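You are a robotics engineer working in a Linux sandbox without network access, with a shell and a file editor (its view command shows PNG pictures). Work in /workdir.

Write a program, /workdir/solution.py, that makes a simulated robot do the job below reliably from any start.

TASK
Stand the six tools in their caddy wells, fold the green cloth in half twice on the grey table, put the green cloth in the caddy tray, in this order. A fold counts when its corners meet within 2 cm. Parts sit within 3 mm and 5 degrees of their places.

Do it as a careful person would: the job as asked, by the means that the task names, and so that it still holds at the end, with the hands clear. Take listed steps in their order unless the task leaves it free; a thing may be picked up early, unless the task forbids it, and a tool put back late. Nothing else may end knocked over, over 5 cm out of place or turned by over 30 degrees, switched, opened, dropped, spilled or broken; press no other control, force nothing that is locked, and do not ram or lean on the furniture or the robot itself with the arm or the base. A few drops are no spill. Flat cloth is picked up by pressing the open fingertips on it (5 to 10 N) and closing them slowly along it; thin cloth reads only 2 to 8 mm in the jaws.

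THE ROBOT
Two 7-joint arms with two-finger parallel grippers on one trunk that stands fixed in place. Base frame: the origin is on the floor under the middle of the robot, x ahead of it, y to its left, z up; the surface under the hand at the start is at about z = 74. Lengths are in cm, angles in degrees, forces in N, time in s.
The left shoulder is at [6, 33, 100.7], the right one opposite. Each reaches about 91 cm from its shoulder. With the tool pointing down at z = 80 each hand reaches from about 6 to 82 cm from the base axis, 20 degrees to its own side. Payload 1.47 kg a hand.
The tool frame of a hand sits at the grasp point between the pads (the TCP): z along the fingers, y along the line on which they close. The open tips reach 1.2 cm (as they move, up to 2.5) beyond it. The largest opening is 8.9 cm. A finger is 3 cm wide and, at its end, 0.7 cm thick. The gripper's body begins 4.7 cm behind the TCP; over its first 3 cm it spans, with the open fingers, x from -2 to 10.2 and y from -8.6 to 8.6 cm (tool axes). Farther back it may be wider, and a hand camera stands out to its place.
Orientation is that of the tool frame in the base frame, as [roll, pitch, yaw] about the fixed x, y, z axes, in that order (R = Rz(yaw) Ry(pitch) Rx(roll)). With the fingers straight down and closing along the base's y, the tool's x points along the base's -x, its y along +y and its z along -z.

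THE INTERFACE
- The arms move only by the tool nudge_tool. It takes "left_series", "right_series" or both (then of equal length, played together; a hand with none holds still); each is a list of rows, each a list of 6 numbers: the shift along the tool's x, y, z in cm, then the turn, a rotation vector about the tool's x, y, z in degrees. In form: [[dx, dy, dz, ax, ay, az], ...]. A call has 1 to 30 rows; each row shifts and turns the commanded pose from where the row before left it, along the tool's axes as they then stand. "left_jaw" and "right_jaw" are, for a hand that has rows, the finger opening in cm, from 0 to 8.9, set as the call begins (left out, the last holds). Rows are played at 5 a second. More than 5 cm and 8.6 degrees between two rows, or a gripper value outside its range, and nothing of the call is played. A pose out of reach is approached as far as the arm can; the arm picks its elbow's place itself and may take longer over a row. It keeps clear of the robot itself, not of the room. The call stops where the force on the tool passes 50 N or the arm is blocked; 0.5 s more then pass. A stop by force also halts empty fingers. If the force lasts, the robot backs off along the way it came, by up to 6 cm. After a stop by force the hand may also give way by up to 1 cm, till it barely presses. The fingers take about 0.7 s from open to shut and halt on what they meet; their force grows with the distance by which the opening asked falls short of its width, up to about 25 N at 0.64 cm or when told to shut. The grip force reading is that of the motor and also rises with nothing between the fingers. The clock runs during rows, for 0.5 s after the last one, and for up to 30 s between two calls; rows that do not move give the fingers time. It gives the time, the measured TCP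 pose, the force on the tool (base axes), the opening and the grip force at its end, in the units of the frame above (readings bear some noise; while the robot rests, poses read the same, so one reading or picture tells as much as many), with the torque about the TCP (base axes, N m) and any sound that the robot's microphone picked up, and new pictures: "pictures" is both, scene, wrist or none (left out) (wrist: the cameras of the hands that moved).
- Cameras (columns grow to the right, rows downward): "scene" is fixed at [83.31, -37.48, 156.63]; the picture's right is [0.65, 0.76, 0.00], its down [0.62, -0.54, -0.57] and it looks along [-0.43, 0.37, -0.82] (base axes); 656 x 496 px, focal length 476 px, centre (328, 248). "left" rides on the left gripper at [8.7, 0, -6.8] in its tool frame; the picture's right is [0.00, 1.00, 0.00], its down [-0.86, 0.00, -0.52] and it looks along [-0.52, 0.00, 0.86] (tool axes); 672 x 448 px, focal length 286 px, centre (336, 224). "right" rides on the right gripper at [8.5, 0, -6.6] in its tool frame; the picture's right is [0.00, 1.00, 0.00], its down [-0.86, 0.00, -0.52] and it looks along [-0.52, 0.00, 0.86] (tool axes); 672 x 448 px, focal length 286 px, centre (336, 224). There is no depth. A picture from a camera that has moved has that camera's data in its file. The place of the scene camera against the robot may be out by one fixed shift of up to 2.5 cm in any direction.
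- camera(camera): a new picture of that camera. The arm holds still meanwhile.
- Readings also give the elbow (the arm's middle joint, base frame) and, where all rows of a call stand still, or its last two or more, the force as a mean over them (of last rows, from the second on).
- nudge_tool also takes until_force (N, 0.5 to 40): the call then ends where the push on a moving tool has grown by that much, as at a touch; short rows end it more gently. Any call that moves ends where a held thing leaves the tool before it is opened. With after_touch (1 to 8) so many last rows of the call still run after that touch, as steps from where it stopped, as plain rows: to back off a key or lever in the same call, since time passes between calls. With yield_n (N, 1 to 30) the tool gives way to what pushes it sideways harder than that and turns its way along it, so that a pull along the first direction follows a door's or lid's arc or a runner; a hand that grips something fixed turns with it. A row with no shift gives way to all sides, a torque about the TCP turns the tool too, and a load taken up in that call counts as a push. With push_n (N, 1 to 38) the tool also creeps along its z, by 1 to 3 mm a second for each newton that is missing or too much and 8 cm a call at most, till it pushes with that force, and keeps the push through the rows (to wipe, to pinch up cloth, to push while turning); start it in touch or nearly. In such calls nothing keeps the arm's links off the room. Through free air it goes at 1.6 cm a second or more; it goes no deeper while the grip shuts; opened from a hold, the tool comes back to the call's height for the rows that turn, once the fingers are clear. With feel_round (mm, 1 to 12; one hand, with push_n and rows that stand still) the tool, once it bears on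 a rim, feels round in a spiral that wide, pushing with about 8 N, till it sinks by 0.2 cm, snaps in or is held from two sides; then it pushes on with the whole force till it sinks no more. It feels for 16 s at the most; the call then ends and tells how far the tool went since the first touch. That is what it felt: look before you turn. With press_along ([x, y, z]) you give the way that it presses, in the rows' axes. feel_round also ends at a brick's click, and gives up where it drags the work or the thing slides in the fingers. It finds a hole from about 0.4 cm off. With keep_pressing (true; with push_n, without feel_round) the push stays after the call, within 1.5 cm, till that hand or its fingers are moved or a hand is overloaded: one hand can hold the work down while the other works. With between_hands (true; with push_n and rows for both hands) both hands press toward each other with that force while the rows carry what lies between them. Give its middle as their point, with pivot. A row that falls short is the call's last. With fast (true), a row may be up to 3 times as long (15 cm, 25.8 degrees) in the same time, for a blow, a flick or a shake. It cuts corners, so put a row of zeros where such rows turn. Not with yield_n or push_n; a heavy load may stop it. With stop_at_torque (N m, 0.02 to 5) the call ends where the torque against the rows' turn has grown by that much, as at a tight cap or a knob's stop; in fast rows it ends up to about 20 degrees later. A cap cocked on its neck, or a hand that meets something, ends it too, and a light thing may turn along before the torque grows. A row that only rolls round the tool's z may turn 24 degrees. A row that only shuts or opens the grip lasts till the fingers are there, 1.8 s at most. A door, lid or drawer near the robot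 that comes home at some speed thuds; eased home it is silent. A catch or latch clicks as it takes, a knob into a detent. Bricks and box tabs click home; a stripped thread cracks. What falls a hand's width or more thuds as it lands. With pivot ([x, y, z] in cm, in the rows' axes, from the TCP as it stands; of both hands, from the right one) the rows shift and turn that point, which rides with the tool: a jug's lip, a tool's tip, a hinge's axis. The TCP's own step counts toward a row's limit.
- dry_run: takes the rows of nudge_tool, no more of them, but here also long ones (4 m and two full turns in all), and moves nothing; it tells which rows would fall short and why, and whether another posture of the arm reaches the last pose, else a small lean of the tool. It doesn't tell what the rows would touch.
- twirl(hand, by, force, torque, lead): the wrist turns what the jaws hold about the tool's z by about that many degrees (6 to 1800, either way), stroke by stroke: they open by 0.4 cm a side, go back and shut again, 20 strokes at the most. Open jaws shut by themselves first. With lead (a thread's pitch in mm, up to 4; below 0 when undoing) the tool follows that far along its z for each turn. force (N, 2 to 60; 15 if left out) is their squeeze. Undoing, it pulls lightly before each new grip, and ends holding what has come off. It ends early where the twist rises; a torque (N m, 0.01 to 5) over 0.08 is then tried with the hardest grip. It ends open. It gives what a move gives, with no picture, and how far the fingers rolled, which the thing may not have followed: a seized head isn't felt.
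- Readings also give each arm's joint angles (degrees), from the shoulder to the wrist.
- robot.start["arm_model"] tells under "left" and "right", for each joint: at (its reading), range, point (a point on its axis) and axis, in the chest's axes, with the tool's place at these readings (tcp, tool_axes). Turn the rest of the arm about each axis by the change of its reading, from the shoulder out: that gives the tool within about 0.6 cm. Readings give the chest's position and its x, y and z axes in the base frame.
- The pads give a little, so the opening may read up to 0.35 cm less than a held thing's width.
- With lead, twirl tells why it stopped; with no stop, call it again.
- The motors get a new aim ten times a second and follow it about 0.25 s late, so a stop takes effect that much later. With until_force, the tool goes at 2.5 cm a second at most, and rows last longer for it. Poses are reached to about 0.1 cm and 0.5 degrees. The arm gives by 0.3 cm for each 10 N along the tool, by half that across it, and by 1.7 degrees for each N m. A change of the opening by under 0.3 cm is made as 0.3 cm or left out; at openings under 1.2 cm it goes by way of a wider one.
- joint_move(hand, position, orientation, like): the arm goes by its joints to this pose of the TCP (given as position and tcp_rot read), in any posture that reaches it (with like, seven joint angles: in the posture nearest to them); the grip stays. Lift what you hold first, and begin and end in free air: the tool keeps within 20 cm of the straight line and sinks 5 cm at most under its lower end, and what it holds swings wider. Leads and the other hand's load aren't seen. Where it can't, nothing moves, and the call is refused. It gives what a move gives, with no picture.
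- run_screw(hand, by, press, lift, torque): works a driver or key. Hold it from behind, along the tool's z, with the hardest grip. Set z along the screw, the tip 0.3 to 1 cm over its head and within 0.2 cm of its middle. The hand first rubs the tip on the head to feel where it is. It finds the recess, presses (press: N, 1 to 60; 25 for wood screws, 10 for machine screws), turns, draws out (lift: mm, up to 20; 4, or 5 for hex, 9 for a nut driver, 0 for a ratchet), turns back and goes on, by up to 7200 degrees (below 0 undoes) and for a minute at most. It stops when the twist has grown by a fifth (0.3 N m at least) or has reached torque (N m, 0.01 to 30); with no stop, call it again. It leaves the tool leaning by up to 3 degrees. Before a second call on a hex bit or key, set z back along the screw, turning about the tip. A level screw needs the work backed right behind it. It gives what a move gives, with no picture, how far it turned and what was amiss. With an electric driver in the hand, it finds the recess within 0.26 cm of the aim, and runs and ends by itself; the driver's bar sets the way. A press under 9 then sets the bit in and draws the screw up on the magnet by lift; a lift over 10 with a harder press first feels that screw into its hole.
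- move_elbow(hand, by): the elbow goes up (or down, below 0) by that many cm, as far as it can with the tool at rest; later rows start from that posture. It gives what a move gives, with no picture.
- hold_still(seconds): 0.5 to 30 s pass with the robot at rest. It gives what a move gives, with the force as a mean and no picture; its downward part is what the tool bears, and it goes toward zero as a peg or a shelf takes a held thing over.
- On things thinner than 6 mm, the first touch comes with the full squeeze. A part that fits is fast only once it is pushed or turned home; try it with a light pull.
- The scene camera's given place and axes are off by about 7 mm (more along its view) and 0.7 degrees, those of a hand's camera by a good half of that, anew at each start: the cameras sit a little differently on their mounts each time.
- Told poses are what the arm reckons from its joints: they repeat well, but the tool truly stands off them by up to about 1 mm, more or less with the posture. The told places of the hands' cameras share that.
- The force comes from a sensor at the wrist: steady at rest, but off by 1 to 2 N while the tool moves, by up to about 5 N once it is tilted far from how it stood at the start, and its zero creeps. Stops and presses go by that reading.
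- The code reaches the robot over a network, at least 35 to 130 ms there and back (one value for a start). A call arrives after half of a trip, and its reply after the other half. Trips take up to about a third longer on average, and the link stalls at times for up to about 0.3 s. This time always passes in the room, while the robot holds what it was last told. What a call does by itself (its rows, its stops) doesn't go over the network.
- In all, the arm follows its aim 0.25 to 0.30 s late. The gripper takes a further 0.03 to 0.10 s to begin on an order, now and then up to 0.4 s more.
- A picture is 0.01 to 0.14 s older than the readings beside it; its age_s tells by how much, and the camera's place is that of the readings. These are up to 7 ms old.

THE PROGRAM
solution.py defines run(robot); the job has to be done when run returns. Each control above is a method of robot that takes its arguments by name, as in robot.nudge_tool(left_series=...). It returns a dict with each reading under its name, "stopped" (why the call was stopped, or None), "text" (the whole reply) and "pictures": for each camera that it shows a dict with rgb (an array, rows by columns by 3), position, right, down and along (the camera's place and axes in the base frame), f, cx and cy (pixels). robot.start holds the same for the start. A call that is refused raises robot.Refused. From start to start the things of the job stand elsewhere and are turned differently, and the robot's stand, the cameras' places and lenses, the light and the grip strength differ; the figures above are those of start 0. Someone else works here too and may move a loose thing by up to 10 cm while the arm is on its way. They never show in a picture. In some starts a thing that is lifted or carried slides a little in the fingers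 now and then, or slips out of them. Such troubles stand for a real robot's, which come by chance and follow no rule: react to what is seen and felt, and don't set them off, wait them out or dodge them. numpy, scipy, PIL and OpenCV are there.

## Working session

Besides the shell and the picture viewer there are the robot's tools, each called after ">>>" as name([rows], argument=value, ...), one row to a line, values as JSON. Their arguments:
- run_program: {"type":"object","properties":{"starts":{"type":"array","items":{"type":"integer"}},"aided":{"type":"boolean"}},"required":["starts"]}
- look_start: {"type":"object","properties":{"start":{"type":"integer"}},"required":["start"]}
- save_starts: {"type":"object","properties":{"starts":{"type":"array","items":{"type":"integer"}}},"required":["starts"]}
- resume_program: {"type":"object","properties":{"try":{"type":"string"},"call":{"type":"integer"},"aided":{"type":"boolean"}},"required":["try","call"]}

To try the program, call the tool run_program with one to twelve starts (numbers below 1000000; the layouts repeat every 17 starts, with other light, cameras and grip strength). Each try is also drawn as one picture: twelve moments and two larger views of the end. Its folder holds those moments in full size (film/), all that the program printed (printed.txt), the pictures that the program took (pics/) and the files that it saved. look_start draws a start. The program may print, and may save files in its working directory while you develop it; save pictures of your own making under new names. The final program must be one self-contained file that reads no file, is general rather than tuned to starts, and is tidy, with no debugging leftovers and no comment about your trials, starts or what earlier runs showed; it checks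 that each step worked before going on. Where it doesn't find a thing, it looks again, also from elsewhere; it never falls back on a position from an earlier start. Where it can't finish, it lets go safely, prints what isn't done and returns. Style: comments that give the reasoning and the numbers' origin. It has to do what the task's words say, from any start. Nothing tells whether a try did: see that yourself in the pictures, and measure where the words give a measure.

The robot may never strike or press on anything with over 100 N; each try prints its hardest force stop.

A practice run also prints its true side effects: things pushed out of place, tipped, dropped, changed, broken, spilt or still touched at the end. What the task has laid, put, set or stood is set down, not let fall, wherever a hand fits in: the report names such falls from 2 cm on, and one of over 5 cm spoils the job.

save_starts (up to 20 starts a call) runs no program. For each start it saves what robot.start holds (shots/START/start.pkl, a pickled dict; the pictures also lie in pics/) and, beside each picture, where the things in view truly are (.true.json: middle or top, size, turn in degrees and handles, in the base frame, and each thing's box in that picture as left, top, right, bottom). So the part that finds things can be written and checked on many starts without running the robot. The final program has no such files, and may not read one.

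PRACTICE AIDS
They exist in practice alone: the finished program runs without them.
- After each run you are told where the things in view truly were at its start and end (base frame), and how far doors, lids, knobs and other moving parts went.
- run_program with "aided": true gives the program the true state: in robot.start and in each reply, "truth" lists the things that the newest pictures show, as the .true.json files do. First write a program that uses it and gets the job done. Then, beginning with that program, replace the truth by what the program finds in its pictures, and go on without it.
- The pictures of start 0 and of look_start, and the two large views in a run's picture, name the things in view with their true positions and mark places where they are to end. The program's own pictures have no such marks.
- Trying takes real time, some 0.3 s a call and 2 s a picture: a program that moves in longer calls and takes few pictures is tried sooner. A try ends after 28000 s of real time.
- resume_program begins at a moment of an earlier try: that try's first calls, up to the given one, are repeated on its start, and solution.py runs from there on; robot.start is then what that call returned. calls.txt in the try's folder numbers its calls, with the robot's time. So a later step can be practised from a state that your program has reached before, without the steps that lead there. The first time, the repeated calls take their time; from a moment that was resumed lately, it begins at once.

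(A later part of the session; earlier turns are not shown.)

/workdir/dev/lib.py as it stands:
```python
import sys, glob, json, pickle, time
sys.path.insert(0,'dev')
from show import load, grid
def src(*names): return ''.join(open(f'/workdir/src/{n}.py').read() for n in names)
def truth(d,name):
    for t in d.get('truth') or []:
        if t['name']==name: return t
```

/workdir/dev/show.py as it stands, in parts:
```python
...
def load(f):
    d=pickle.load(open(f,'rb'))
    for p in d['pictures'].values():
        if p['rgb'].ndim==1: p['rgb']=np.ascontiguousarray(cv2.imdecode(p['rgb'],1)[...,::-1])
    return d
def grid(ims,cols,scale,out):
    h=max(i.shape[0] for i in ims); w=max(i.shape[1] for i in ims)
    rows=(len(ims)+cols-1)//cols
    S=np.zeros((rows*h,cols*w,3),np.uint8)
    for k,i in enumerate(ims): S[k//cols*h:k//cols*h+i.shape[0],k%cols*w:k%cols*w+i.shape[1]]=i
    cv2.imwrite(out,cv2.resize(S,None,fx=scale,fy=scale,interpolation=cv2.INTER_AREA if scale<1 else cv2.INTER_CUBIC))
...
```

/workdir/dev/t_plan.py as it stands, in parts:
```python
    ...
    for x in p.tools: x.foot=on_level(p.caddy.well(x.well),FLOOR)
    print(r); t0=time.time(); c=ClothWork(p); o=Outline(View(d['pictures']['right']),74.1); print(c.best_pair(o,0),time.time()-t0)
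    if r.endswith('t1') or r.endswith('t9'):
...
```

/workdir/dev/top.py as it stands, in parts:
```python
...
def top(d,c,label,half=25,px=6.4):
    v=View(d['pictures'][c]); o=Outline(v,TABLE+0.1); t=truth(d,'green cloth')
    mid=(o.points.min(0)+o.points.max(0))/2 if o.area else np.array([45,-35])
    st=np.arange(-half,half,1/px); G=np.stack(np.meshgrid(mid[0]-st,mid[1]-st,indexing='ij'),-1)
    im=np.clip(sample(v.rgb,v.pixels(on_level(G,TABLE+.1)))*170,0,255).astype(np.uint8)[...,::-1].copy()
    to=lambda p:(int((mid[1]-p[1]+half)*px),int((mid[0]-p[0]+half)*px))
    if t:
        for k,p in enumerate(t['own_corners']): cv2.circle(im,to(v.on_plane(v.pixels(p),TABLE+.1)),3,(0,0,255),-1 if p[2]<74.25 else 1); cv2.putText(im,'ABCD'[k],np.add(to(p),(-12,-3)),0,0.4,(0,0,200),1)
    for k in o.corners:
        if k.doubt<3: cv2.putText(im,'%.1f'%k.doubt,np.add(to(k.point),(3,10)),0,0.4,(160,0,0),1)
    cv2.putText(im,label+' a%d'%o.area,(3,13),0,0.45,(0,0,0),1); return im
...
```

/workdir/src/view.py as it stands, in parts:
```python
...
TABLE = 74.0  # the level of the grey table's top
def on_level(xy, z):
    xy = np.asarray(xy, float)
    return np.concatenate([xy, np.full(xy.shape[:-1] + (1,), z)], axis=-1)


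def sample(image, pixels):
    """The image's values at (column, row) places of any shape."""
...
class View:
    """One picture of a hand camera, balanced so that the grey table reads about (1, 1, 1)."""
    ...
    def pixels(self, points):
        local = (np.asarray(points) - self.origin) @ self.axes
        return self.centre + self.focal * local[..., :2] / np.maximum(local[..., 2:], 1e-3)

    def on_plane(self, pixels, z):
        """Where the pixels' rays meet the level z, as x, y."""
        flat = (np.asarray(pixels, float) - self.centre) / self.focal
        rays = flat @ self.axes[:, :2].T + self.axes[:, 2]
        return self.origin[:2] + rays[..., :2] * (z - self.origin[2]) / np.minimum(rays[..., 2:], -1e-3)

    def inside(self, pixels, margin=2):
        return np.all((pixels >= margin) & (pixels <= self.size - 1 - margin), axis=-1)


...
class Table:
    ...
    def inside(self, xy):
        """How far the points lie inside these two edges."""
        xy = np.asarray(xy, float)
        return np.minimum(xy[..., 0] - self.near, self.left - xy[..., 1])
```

View /workdir/viz/a.png

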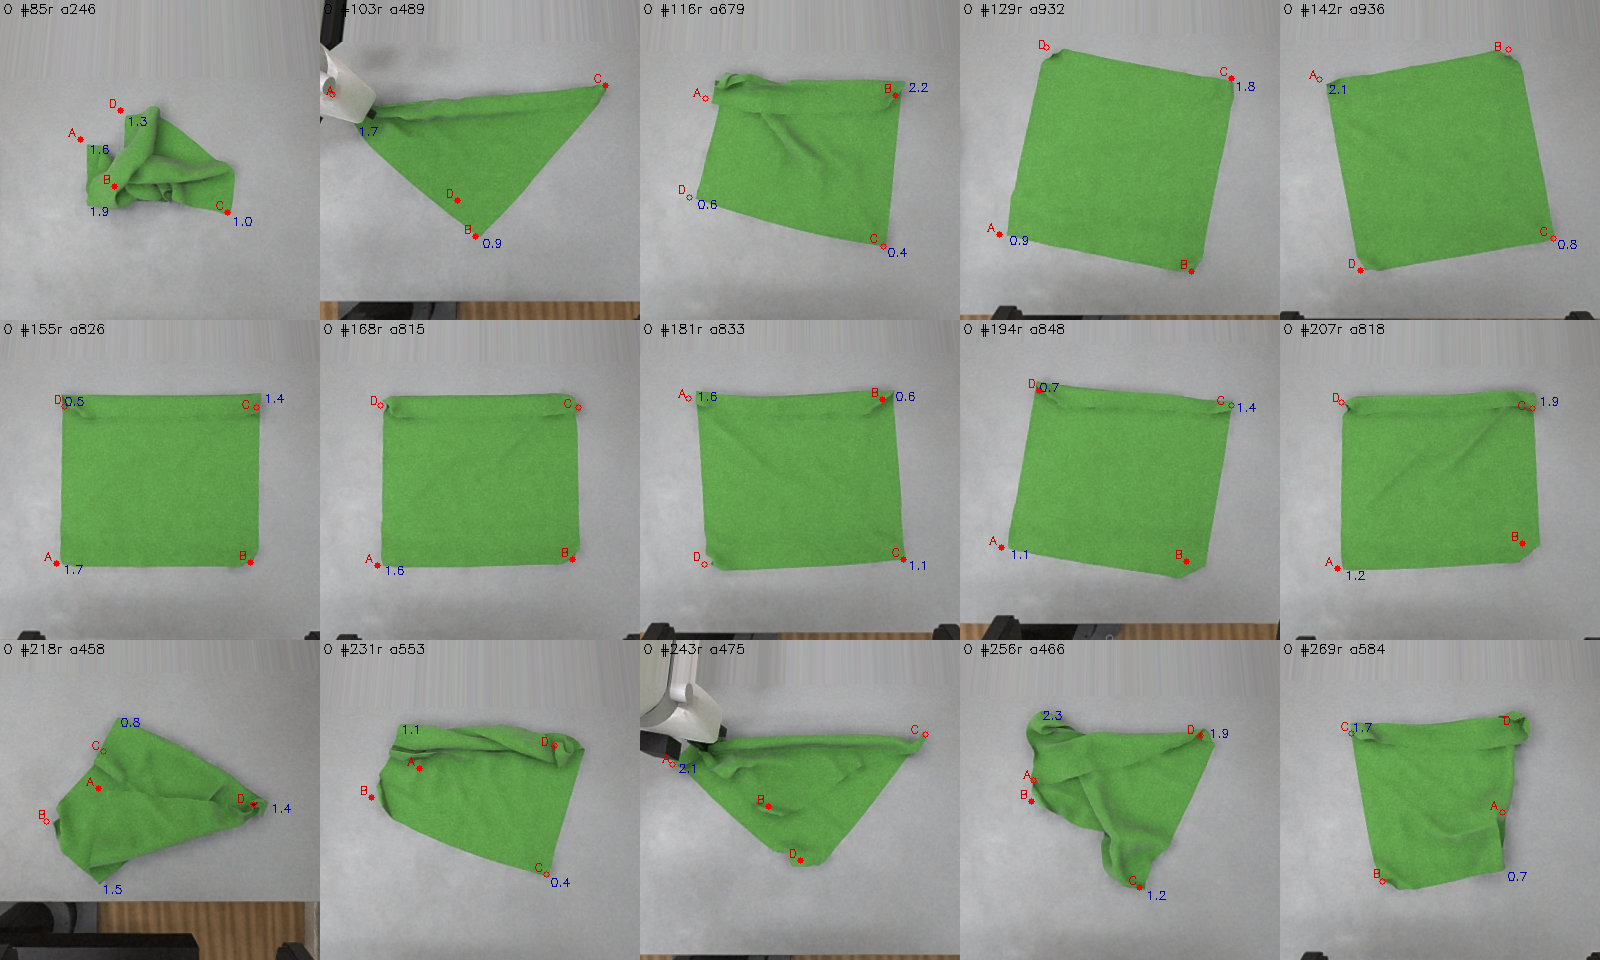

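```bash
cd /workdir && sed -n '/== spread 716/,/== spread 873/p' runs/012_start0/log.txt | grep -v pair | cut -c1-260 | head -70; ls runs/012_start0/r1[0-9]*.pkl | tr '\n' ' ' | sed 's#runs/012_start0/##g'
```

```text
== spread 716 116
  #117 nudge w731 t318.9 left_jaw=3.5 right_jaw=3.5  | l [45.45, -12.59, 84.99, 26.8, 0.13, -0.04] 12 F[0.0, -0.1, 0.0] g3.49 0.0 j7 -98.0 | r [38.28, -39.73, 84.95, -235.5, -0.06, 0.08] 12 F[0.3, 0.0, -0.3] g3.49 0.1 j7 49.6
      cloth [[59.9, -13.4, 74.3], [60.5, -43.0, 74.2], [37.0, -40.9, 75.0], [44.6, -10.9, 74.4]] 0.71 76.6
  same left 0.9653979238754326
  same right 0.9619377162629758
  #118 nudge w735 t323.1 until_force=4 left_jaw=3.5 right_jaw=3.5  | l [45.44, -12.49, 76.56, 27.3, 0.09, 0.05] 6 F[0.1, 0.2, 0.1] g3.49 0.0 j7 -96.9 | r [38.33, -39.77, 76.5, -235.4, -0.14, 0.03] 6 F[0.4, -0.1, -0.3] g3.49 0.0 j7 46.1
  #119 nudge w739 t325.2 until_force=3 TOUCH | l [45.43, -12.61, 74.1, 26.8, 0.09, 0.05] 7 F[0.3, 0.2, 0.8] g3.49 0.2 j7 -96.7 | r [38.36, -39.79, 74.1, -235.5, -0.06, 0.08] 7 F[0.2, 0.0, 0.2] g3.49 0.0 j7 43.4
  #120 nudge w743 t326.3 push_n=6  | l [45.49, -12.7, 74.07, 26.8, 0.31, -0.18] 2 F[-0.2, 1.1, 7.0] g3.52 0.6 j7 -96.7 | r [38.43, -39.79, 74.07, -235.4, 0.08, 0.06] 2 F[-2.1, 0.7, 9.5] g3.52 1.3 j7 43.2
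  #121 nudge w766 t332.0 push_n=6 left_jaw=0.0 right_jaw=0.0  | l [45.33, -13.1, 74.09, 27.0, 0.27, -0.76] 1 F[-0.2, -4.3, 5.0] g0.32 9.5 j7 -96.4 | r [38.54, -39.64, 74.09, -235.2, 0.33, 0.23] 1 F[0.6, 5.4, 7.7] g0.24 10.7 j7 42.6
  #122 nudge w769 t333.1   | l [45.22, -12.92, 74.94, 27.0, -0.04, -0.36] 2 F[-0.9, -3.7, -0.1] g0.32 9.3 j7 -96.6 | r [38.37, -39.61, 75.14, -235.3, 0.11, 0.2] 2 F[1.2, 4.0, -0.5] g0.24 9.3 j7 44.5
  #123 nudge w785 t337.1   | l [30.16, -13.82, 108.99, 41.4, 0.03, 0.42] 17 F[0.0, 0.3, -0.3] g0.27 8.8 j7 -72.8 | r [29.95, -39.63, 109.01, -221.1, -0.2, -0.23] 17 F[0.2, 0.1, -0.4] g0.2 9.4 j7 37.6
  #124 nudge w790 t338.7 until_force=2 TOUCH | r [29.99, -41.03, 108.97, -221.2, -0.2, -0.23] 30 F[0.1, 1.5, -0.6] g0.2 9.5 j7 36.6
STRETCH 26.625737553950874 0.27 0.2
  #125 nudge w810 t344.0   | l [60.97, -13.97, 75.2, 41.14, 4.78, -3.79] 21 F[0.3, 0.4, -0.3] g0.27 8.4 j7 -92.6 | r [61.1, -40.43, 75.34, -220.6, 0.22, -0.05] 21 F[0.0, -0.1, -0.3] g0.2 9.2 j7 23.5
  #126 nudge w813 t345.2 left_jaw=3.0 right_jaw=3.0  | l [60.97, -13.94, 75.18, 41.14, 4.78, -3.79] 1 F[0.3, 0.4, -0.1] g2.96 0.1 j7 -92.6 | r [61.1, -40.43, 75.33, -220.6, 0.22, -0.05] 1 F[-0.1, -0.1, -0.4] g2.99 0.0 j7 23.5
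  #127 nudge w816 t346.7   | l [62.48, -13.96, 79.13, 41.14, 4.78, -3.79] 4 F[0.1, 0.3, -0.3] g2.96 0.1 j7 -94.4 | r [62.64, -40.43, 79.33, -220.6, 0.29, -0.12] 4 F[-0.2, -0.1, -0.3] g2.99 0.1 j7 25.0
  #128 nudge w819 t350.3   | l [34.02, 13.95, 102.16, 90.1, 0.0, -0.1] 14 F[0.2, 0.2, 0.0] g2.96 0.1 j7 -59.6
  #129 nudge w824 t353.8 right_jaw=8.9  | r [39.77, -27.39, 112.08, -180.08, 18.2, 0.07] 14 F[0.2, 0.3, -0.3] g8.87 0.1 j7 18.0
      cloth [[36.4, -6.0, 74.1], [30.6, -36.1, 74.1], [60.8, -42.3, 74.1], [64.9, -13.8, 75.6]] 0.98 75.6
== spread 985 129
  #130 nudge w828 t357.2 left_jaw=3.5 right_jaw=3.5  | l [37.36, -7.68, 84.92, 34.6, -0.2, 0.11] 13 F[0.1, 0.1, 0.1] g3.49 0.0 j7 -89.0 | r [32.3, -34.84, 85.02, -240.0, -0.14, 0.04] 13 F[0.1, -0.1, -0.3] g3.43 0.0 j7 59.6
      cloth [[36.4, -6.0, 74.1], [30.6, -36.1, 74.1], [60.8, -42.3, 74.1], [64.9, -13.8, 75.6]] 0.98 75.6
  same left 0.9757785467128027
  same right 0.9653979238754326
  #131 nudge w832 t361.4 until_force=4 left_jaw=3.5 right_jaw=3.5  | l [37.45, -7.72, 76.56, 34.6, -0.2, 0.11] 6 F[0.2, 0.4, -0.1] g3.49 0.0 j7 -86.0 | r [32.39, -34.79, 76.5, -240.0, -0.14, 0.04] 6 F[-0.2, -0.1, -0.6] g3.43 0.1 j7 59.1
  #132 nudge w836 t363.6 until_force=3 TOUCH | l [37.4, -7.72, 74.11, 34.6, 0.17, -0.25] 7 F[0.4, 0.1, 1.0] g3.49 0.2 j7 -84.7 | r [32.38, -34.79, 74.14, -240.0, -0.14, 0.04] 7 F[0.1, 0.0, -0.3] g3.43 0.0 j7 58.7
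  #133 nudge w840 t364.6 push_n=6  | l [37.42, -7.74, 74.09, 34.6, 0.31, -0.27] 2 F[-0.1, 1.0, 6.9] g3.52 0.8 j7 -84.6 | r [32.48, -34.77, 74.05, -240.0, -0.09, -0.05] 2 F[-2.4, 0.6, 10.1] g3.52 1.4 j7 58.7
  #134 nudge w850 t366.7 push_n=6 left_jaw=0.0 right_jaw=0.0  | l [37.36, -7.99, 74.1, 34.4, 0.26, -0.55] 1 F[-0.3, -1.8, 5.7] g0.15 25.0 j7 -84.7 | r [32.53, -34.73, 74.09, -239.9, 0.58, -0.01] 1 F[0.1, 1.1, 6.8] g0.24 24.1 j7 58.7
  #135 nudge w856 t367.8   | l [37.32, -7.77, 75.07, 34.5, 0.09, -0.3] 2 F[0.0, -1.9, 0.0] g0.15 25.2 j7 -85.2 | r [32.35, -34.78, 75.2, -240.0, 0.31, 0.06] 2 F[0.6, 2.2, -0.5] g0.24 24.0 j7 58.8
  #136 nudge w879 t371.7   | l [29.97, -14.05, 109.02, 44.6, 0.07, -0.07] 16 F[0.3, 0.3, -0.2] g0.15 24.7 j7 -68.9 | r [30.17, -39.43, 109.05, -229.6, -0.59, -0.24] 16 F[0.2, 0.1, -0.5] g0.24 23.6 j7 44.5
  #137 nudge w888 t373.6 until_force=2 TOUCH | r [30.12, -41.46, 109.01, -229.6, -0.58, -0.1] 30 F[0.0, 2.1, -0.6] g0.24 24.0 j7 42.4
STRETCH 26.82535064410871 0.15 0.24
  #138 nudge w913 t378.5   | l [60.97, -13.98, 75.18, 44.69, 4.29, -4.05] 21 F[0.2, 0.1, 0.1] g0.15 24.7 j7 -88.4 | r [61.24, -40.89, 75.39, -229.7, 0.21, -0.09] 21 F[0.0, 0.1, -0.5] g0.24 23.6 j7 33.6
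  #139 nudge w918 t379.8 left_jaw=3.0 right_jaw=3.0  | l [61.0, -13.95, 75.18, 44.68, 4.36, -3.98] 1 F[0.2, 0.3, -0.1] g2.96 0.0 j7 -88.4 | r [61.23, -40.88, 75.38, -229.7, 0.21, -0.09] 1 F[0.2, 0.0, -0.2] g2.96 0.0 j7 33.6
  #140 nudge w923 t381.3   | l [62.42, -14.07, 79.13, 44.69, 4.29, -4.05] 4 F[0.4, 0.0, -0.3] g2.96 0.0 j7 -90.3 | r [62.75, -40.95, 79.4, -229.7, 0.21, -0.09] 4 F[0.2, 0.1, -0.9] g2.96 0.0 j7 34.8
  #141 nudge w926 t384.8   | l [33.83, 13.99, 101.97, 90.4, 0.4, 0.2] 14 F[0.4, 0.2, 0.1] g2.96 0.1 j7 -60.3
  #142 nudge w931 t388.3 right_jaw=8.9  | r [39.68, -27.47, 111.98, -179.92, 17.9, -0.07] 14 F[0.2, 0.0, -0.4] g8.87 0.1 j7 15.7
      cloth [[60.8, -12.5, 75.2], [65.2, -41.3, 75.6], [36.3, -48.4, 74.7], [31.3, -18.5, 74.1]] 0.98 75.6
== spread 988 142
  #143 nudge w936 t391.5 left_jaw=3.5 right_jaw=3.5  | l [33.0, -19.62, 85.07, 57.6, -0.08, 0.05] 12 F[0.2, 0.2, 0.0] g3.49 0.1 j7 -49.5 | r [37.12, -46.96, 85.0, -213.2, 0.11, 0.17] 12 F[0.4, -0.1, -0.3] g3.43 0.2 j7 18.0
      cloth [[60.8, -12.5, 75.2], [65.2, -41.3, 75.6], [36.3, -48.4, 74.7], [31.3, -18.5, 74.1]] 0.98 75.6
  same left 0.9584775086505191
  same right 0.9550173010380623
  #144 nudge w940 t395.7 until_force=4 left_jaw=3.5 right_jaw=3.5  | l [33.02, -19.51, 76.54, 57.6, -0.08, 0.05] 6 F[0.1, 0.3, -0.1] g3.49 0.1 j7 -47.1 | r [37.13, -46.94, 76.4, -213.1, 0.11, 0.17] 6 F[0.2, -0.1, -0.4] g3.43 0.0 j7 11.4
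  #145 nudge w946 t397.9 until_force=3 TOUCH | l [33.17, -19.58, 74.08, 57.7, 0.2, -0.24] 7 F[0.2, 0.1, 1.2] g3.49 0.1 j7 -46.1 | r [37.18, -47.01, 74.11, -213.6, -0.11, -0.17] 7 F[0.3, -0.2, 0.3] g3.43 0.2 j7 8.1
  #146 nudge w949 t398.9 push_n=6  | l [33.2, -19.61, 74.05, 57.7, 0.2, -0.24] 2 F[-0.3, 1.5, 5.1] g3.49 0.9 j7 -46.2 | r [37.26, -46.95, 74.06, -213.6, 0.14, 0.03] 2 F[0.0, 0.6, 6.4] g3.49 0.7 j7 7.3
  #147 nudge w959 t400.8 push_n=6 left_jaw=0.0 right_jaw=0.0  | l [33.21, -19.85, 74.09, 57.9, 0.32, -0.44] 1 F[0.4, -2.4, 5.0] g0.24 24.6 j7 -45.8 | r [37.23, -46.91, 74.11, -213.5, 0.31, -0.08] 1 F[0.9, 3.2, 5.0] g0.2 25.0 j7 7.6
  #148 nudge w964 t401.9   | l [33.18, -19.63, 75.04, 57.9, 0.23, -0.38] 2 F[0.6, -1.6, -0.1] g0.24 24.5 j7 -46.2 | r [37.07, -46.98, 75.21, -213.5, 0.11, -0.19] 2 F[0.0, 1.8, -0.5] g0.2 24.9 j7 10.5
  #149 nudge w983 t405.6   | l [30.13, -13.99, 109.08, 49.9, -0.17, 0.27] 15 F[-0.1, 0.1, -0.1] g0.24 24.3 j7 -62.3 | r [30.08, -39.7, 109.03, -221.3, -0.2, -0.23] 15 F[0.4, 0.1, -0.5] g0.2 24.5 j7 34.9
  #150 nudge w991 t407.4 until_force=2 TOUCH | r [30.13, -41.73, 109.03, -221.7, -0.28, -0.02] 30 F[0.2, 1.9, -0.6] g0.2 24.8 j7 32.6
STRETCH 27.19637104939392 0.24 0.2
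  #151 nudge w1020 t412.4   | l [60.99, -13.93, 75.19, 49.59, 4.56, -3.75] 21 F[0.0, -0.2, 0.0] g0.24 24.9 j7 -81.3 | r [61.07, -41.11, 75.27, -221.6, 0.35, 0.09] 21 F[0.2, 0.3, -0.3] g0.2 25.0 j7 27.0
  #152 nudge w1023 t413.5 left_jaw=3.0 right_jaw=3.0  | l [60.99, -13.94, 75.21, 49.69, 4.56, -3.74] 1 F[-0.1, 0.2, 0.0] g2.96 0.1 j7 -81.3 | r [61.07, -41.11, 75.28, -221.6, 0.28, 0.02] 1 F[0.3, 0.0, -0.2] g2.99 0.1 j7 27.0
  #153 nudge w1029 t415.1   | l [62.44, -14.0, 79.19, 49.59, 4.48, -3.68] 4 F[0.0, 0.4, 0.1] g2.96 0.1 j7 -83.5 | r [62.58, -41.14, 79.31, -221.6, 0.35, 0.09] 4 F[0.3, -0.1, -0.7] g2.99 0.0 j7 28.1
  #154 nudge w1033 t418.8   | l [33.85, 13.93, 101.92, 90.2, 0.1, -0.5] 14 F[-0.2, 0.1, 0.2] g2.96 0.1 j7 -64.2
  #155 nudge w1037 t422.2 right_jaw=8.9  | r [39.89, -27.67, 112.05, -180.08, 18.0, 0.07] 14 F[0.1, 0.3, -0.4] g8.84 0.1 j7 14.0
      cloth [[35.7, -11.6, 74.1], [35.8, -42.0, 74.1], [59.5, -42.4, 75.9], [60.2, -13.0, 74.3]] 0.86 76.0
== spread 873 155
r103.pkl r104.pkl r116.pkl r117.pkl r129.pkl r130.pkl r142.pkl r143.pkl r155.pkl r156.pkl r168.pkl r169.pkl r181.pkl r182.pkl r194.pkl r195.pkl 
```

```bash
cd /workdir && cat > dev/corners.py <<'E'
"""corners.py cols run:calls ... : zoom on the four true corners in each picture"""
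from lib import *
exec(src('motion','view'))
ims=[]
for a in sys.argv[2:]:
    r,calls=a.split(':')
    for run in sorted(glob.glob('runs/'+r)):
        for n in calls.split(','):
            d=load(f'{run}/r{int(n):03d}.pkl'); t=truth(d,'green cloth')
            for c,p in d['pictures'].items():
                v=View(p)
                for k,q in enumerate(t['own_corners']):
                    px=v.pixels(np.array(q))
                    if not v.inside(px,10): continue
                    half=5; st=np.arange(-half,half,1/20); G=np.stack(np.meshgrid(q[0]-st,q[1]-st,indexing='ij'),-1)
                    im=np.clip(sample(v.rgb,v.pixels(on_level(G,TABLE+.1)))*190,0,255).astype(np.uint8)[...,::-1].copy()
                    g=v.on_plane(px,TABLE+.1); cv2.circle(im,(int((q[1]-g[1]+half)*20),int((q[0]-g[0]+half)*20)),2,(0,0,255),-1)
                    cv2.putText(im,f'{run[14:]}#{n}{c[0]} {"ABCD"[k]} {q[2]}',(3,13),0,0.45,(0,0,0),1); ims.append(im)
grid(ims,int(sys.argv[1]),1,'viz/a.png'); print(len(ims))
E
python3 dev/corners.py 8 012_start0:117,129,130,142,143,155,156,168,169,181,182,194,195,207
```

```text
56
```

View /workdir/viz/a.png

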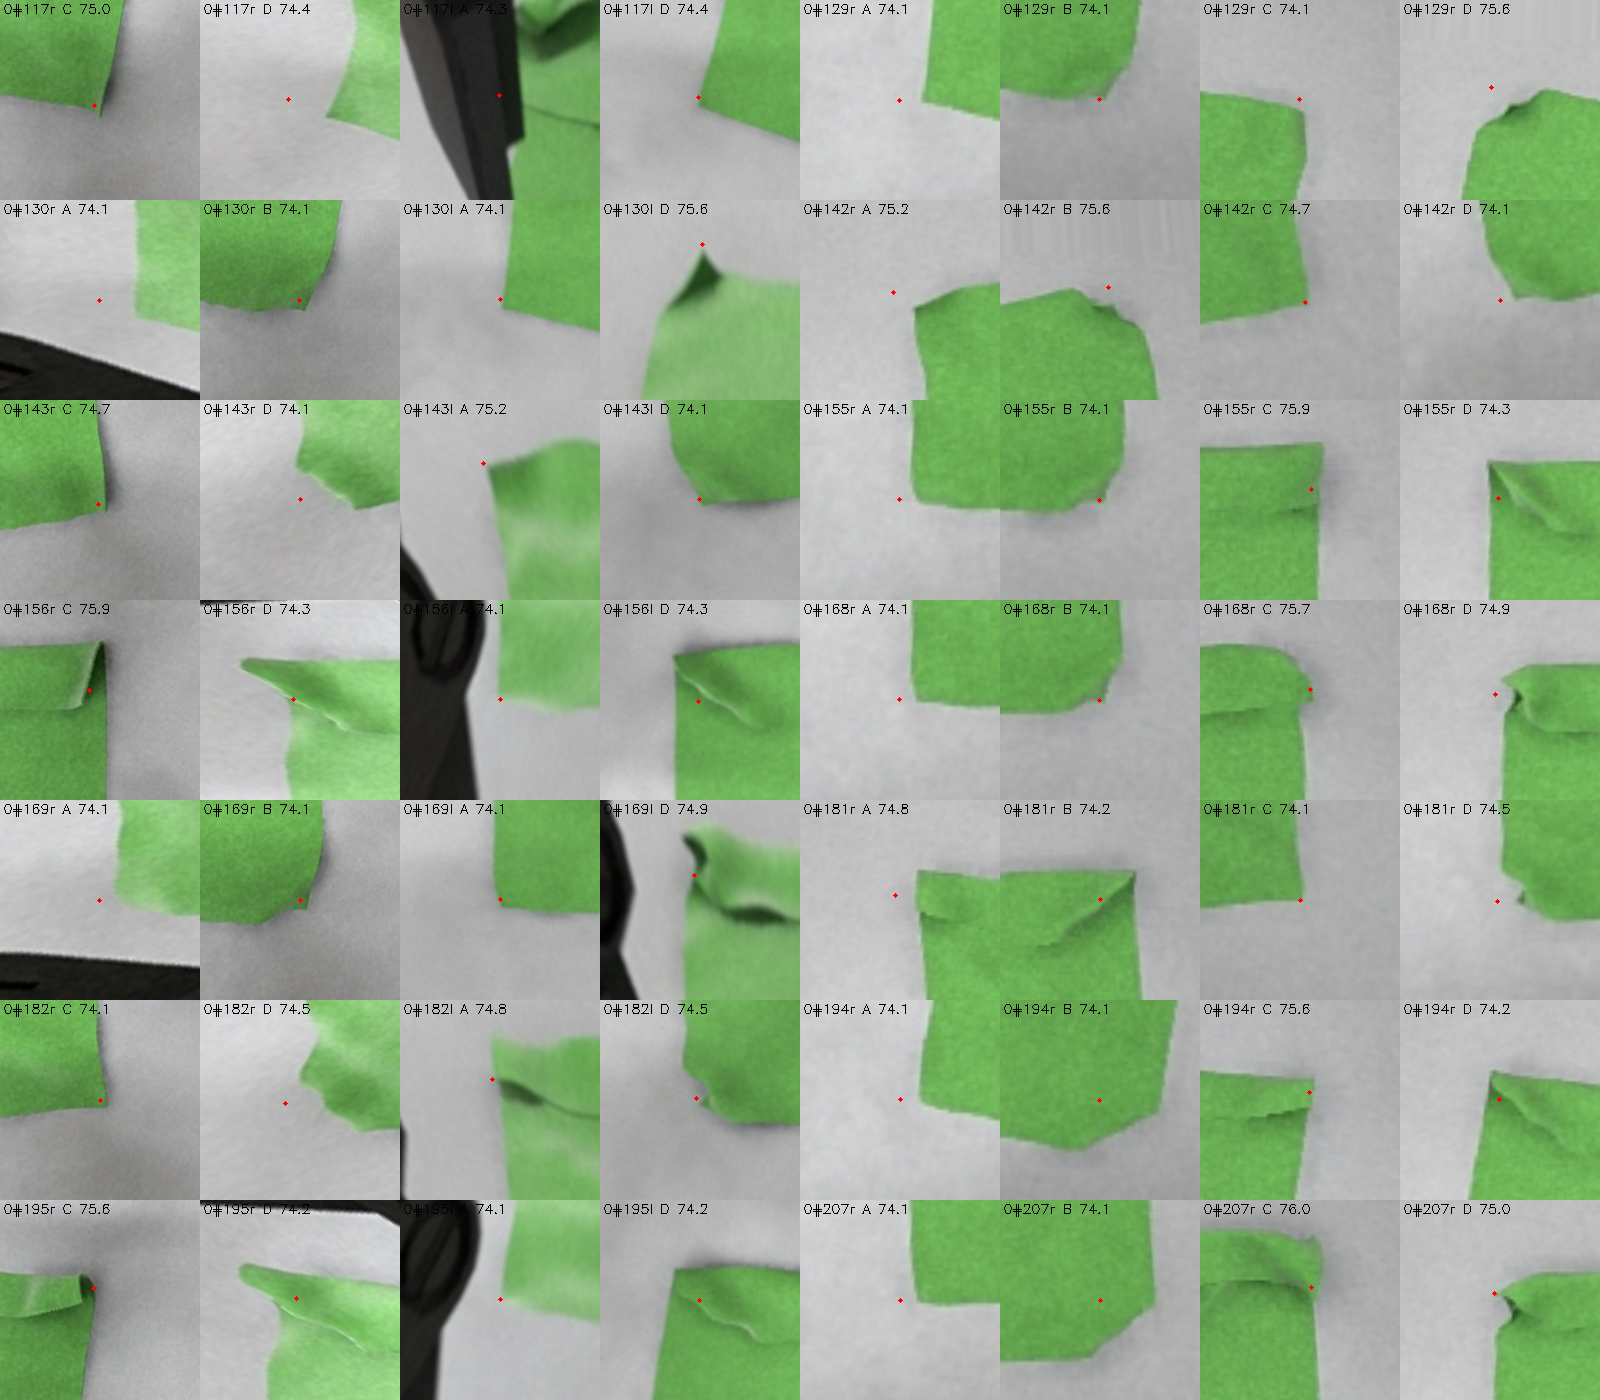

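```bash
cd /workdir && python3 dev/top.py 5 012_start1:83,116,129,142,155 012_start2:84,115,128,141,154 012_start4:98,111,124,198,211 012_start9:82,95,106,131,144 012_start13:101,114,127,145,158
```

```text
25
```

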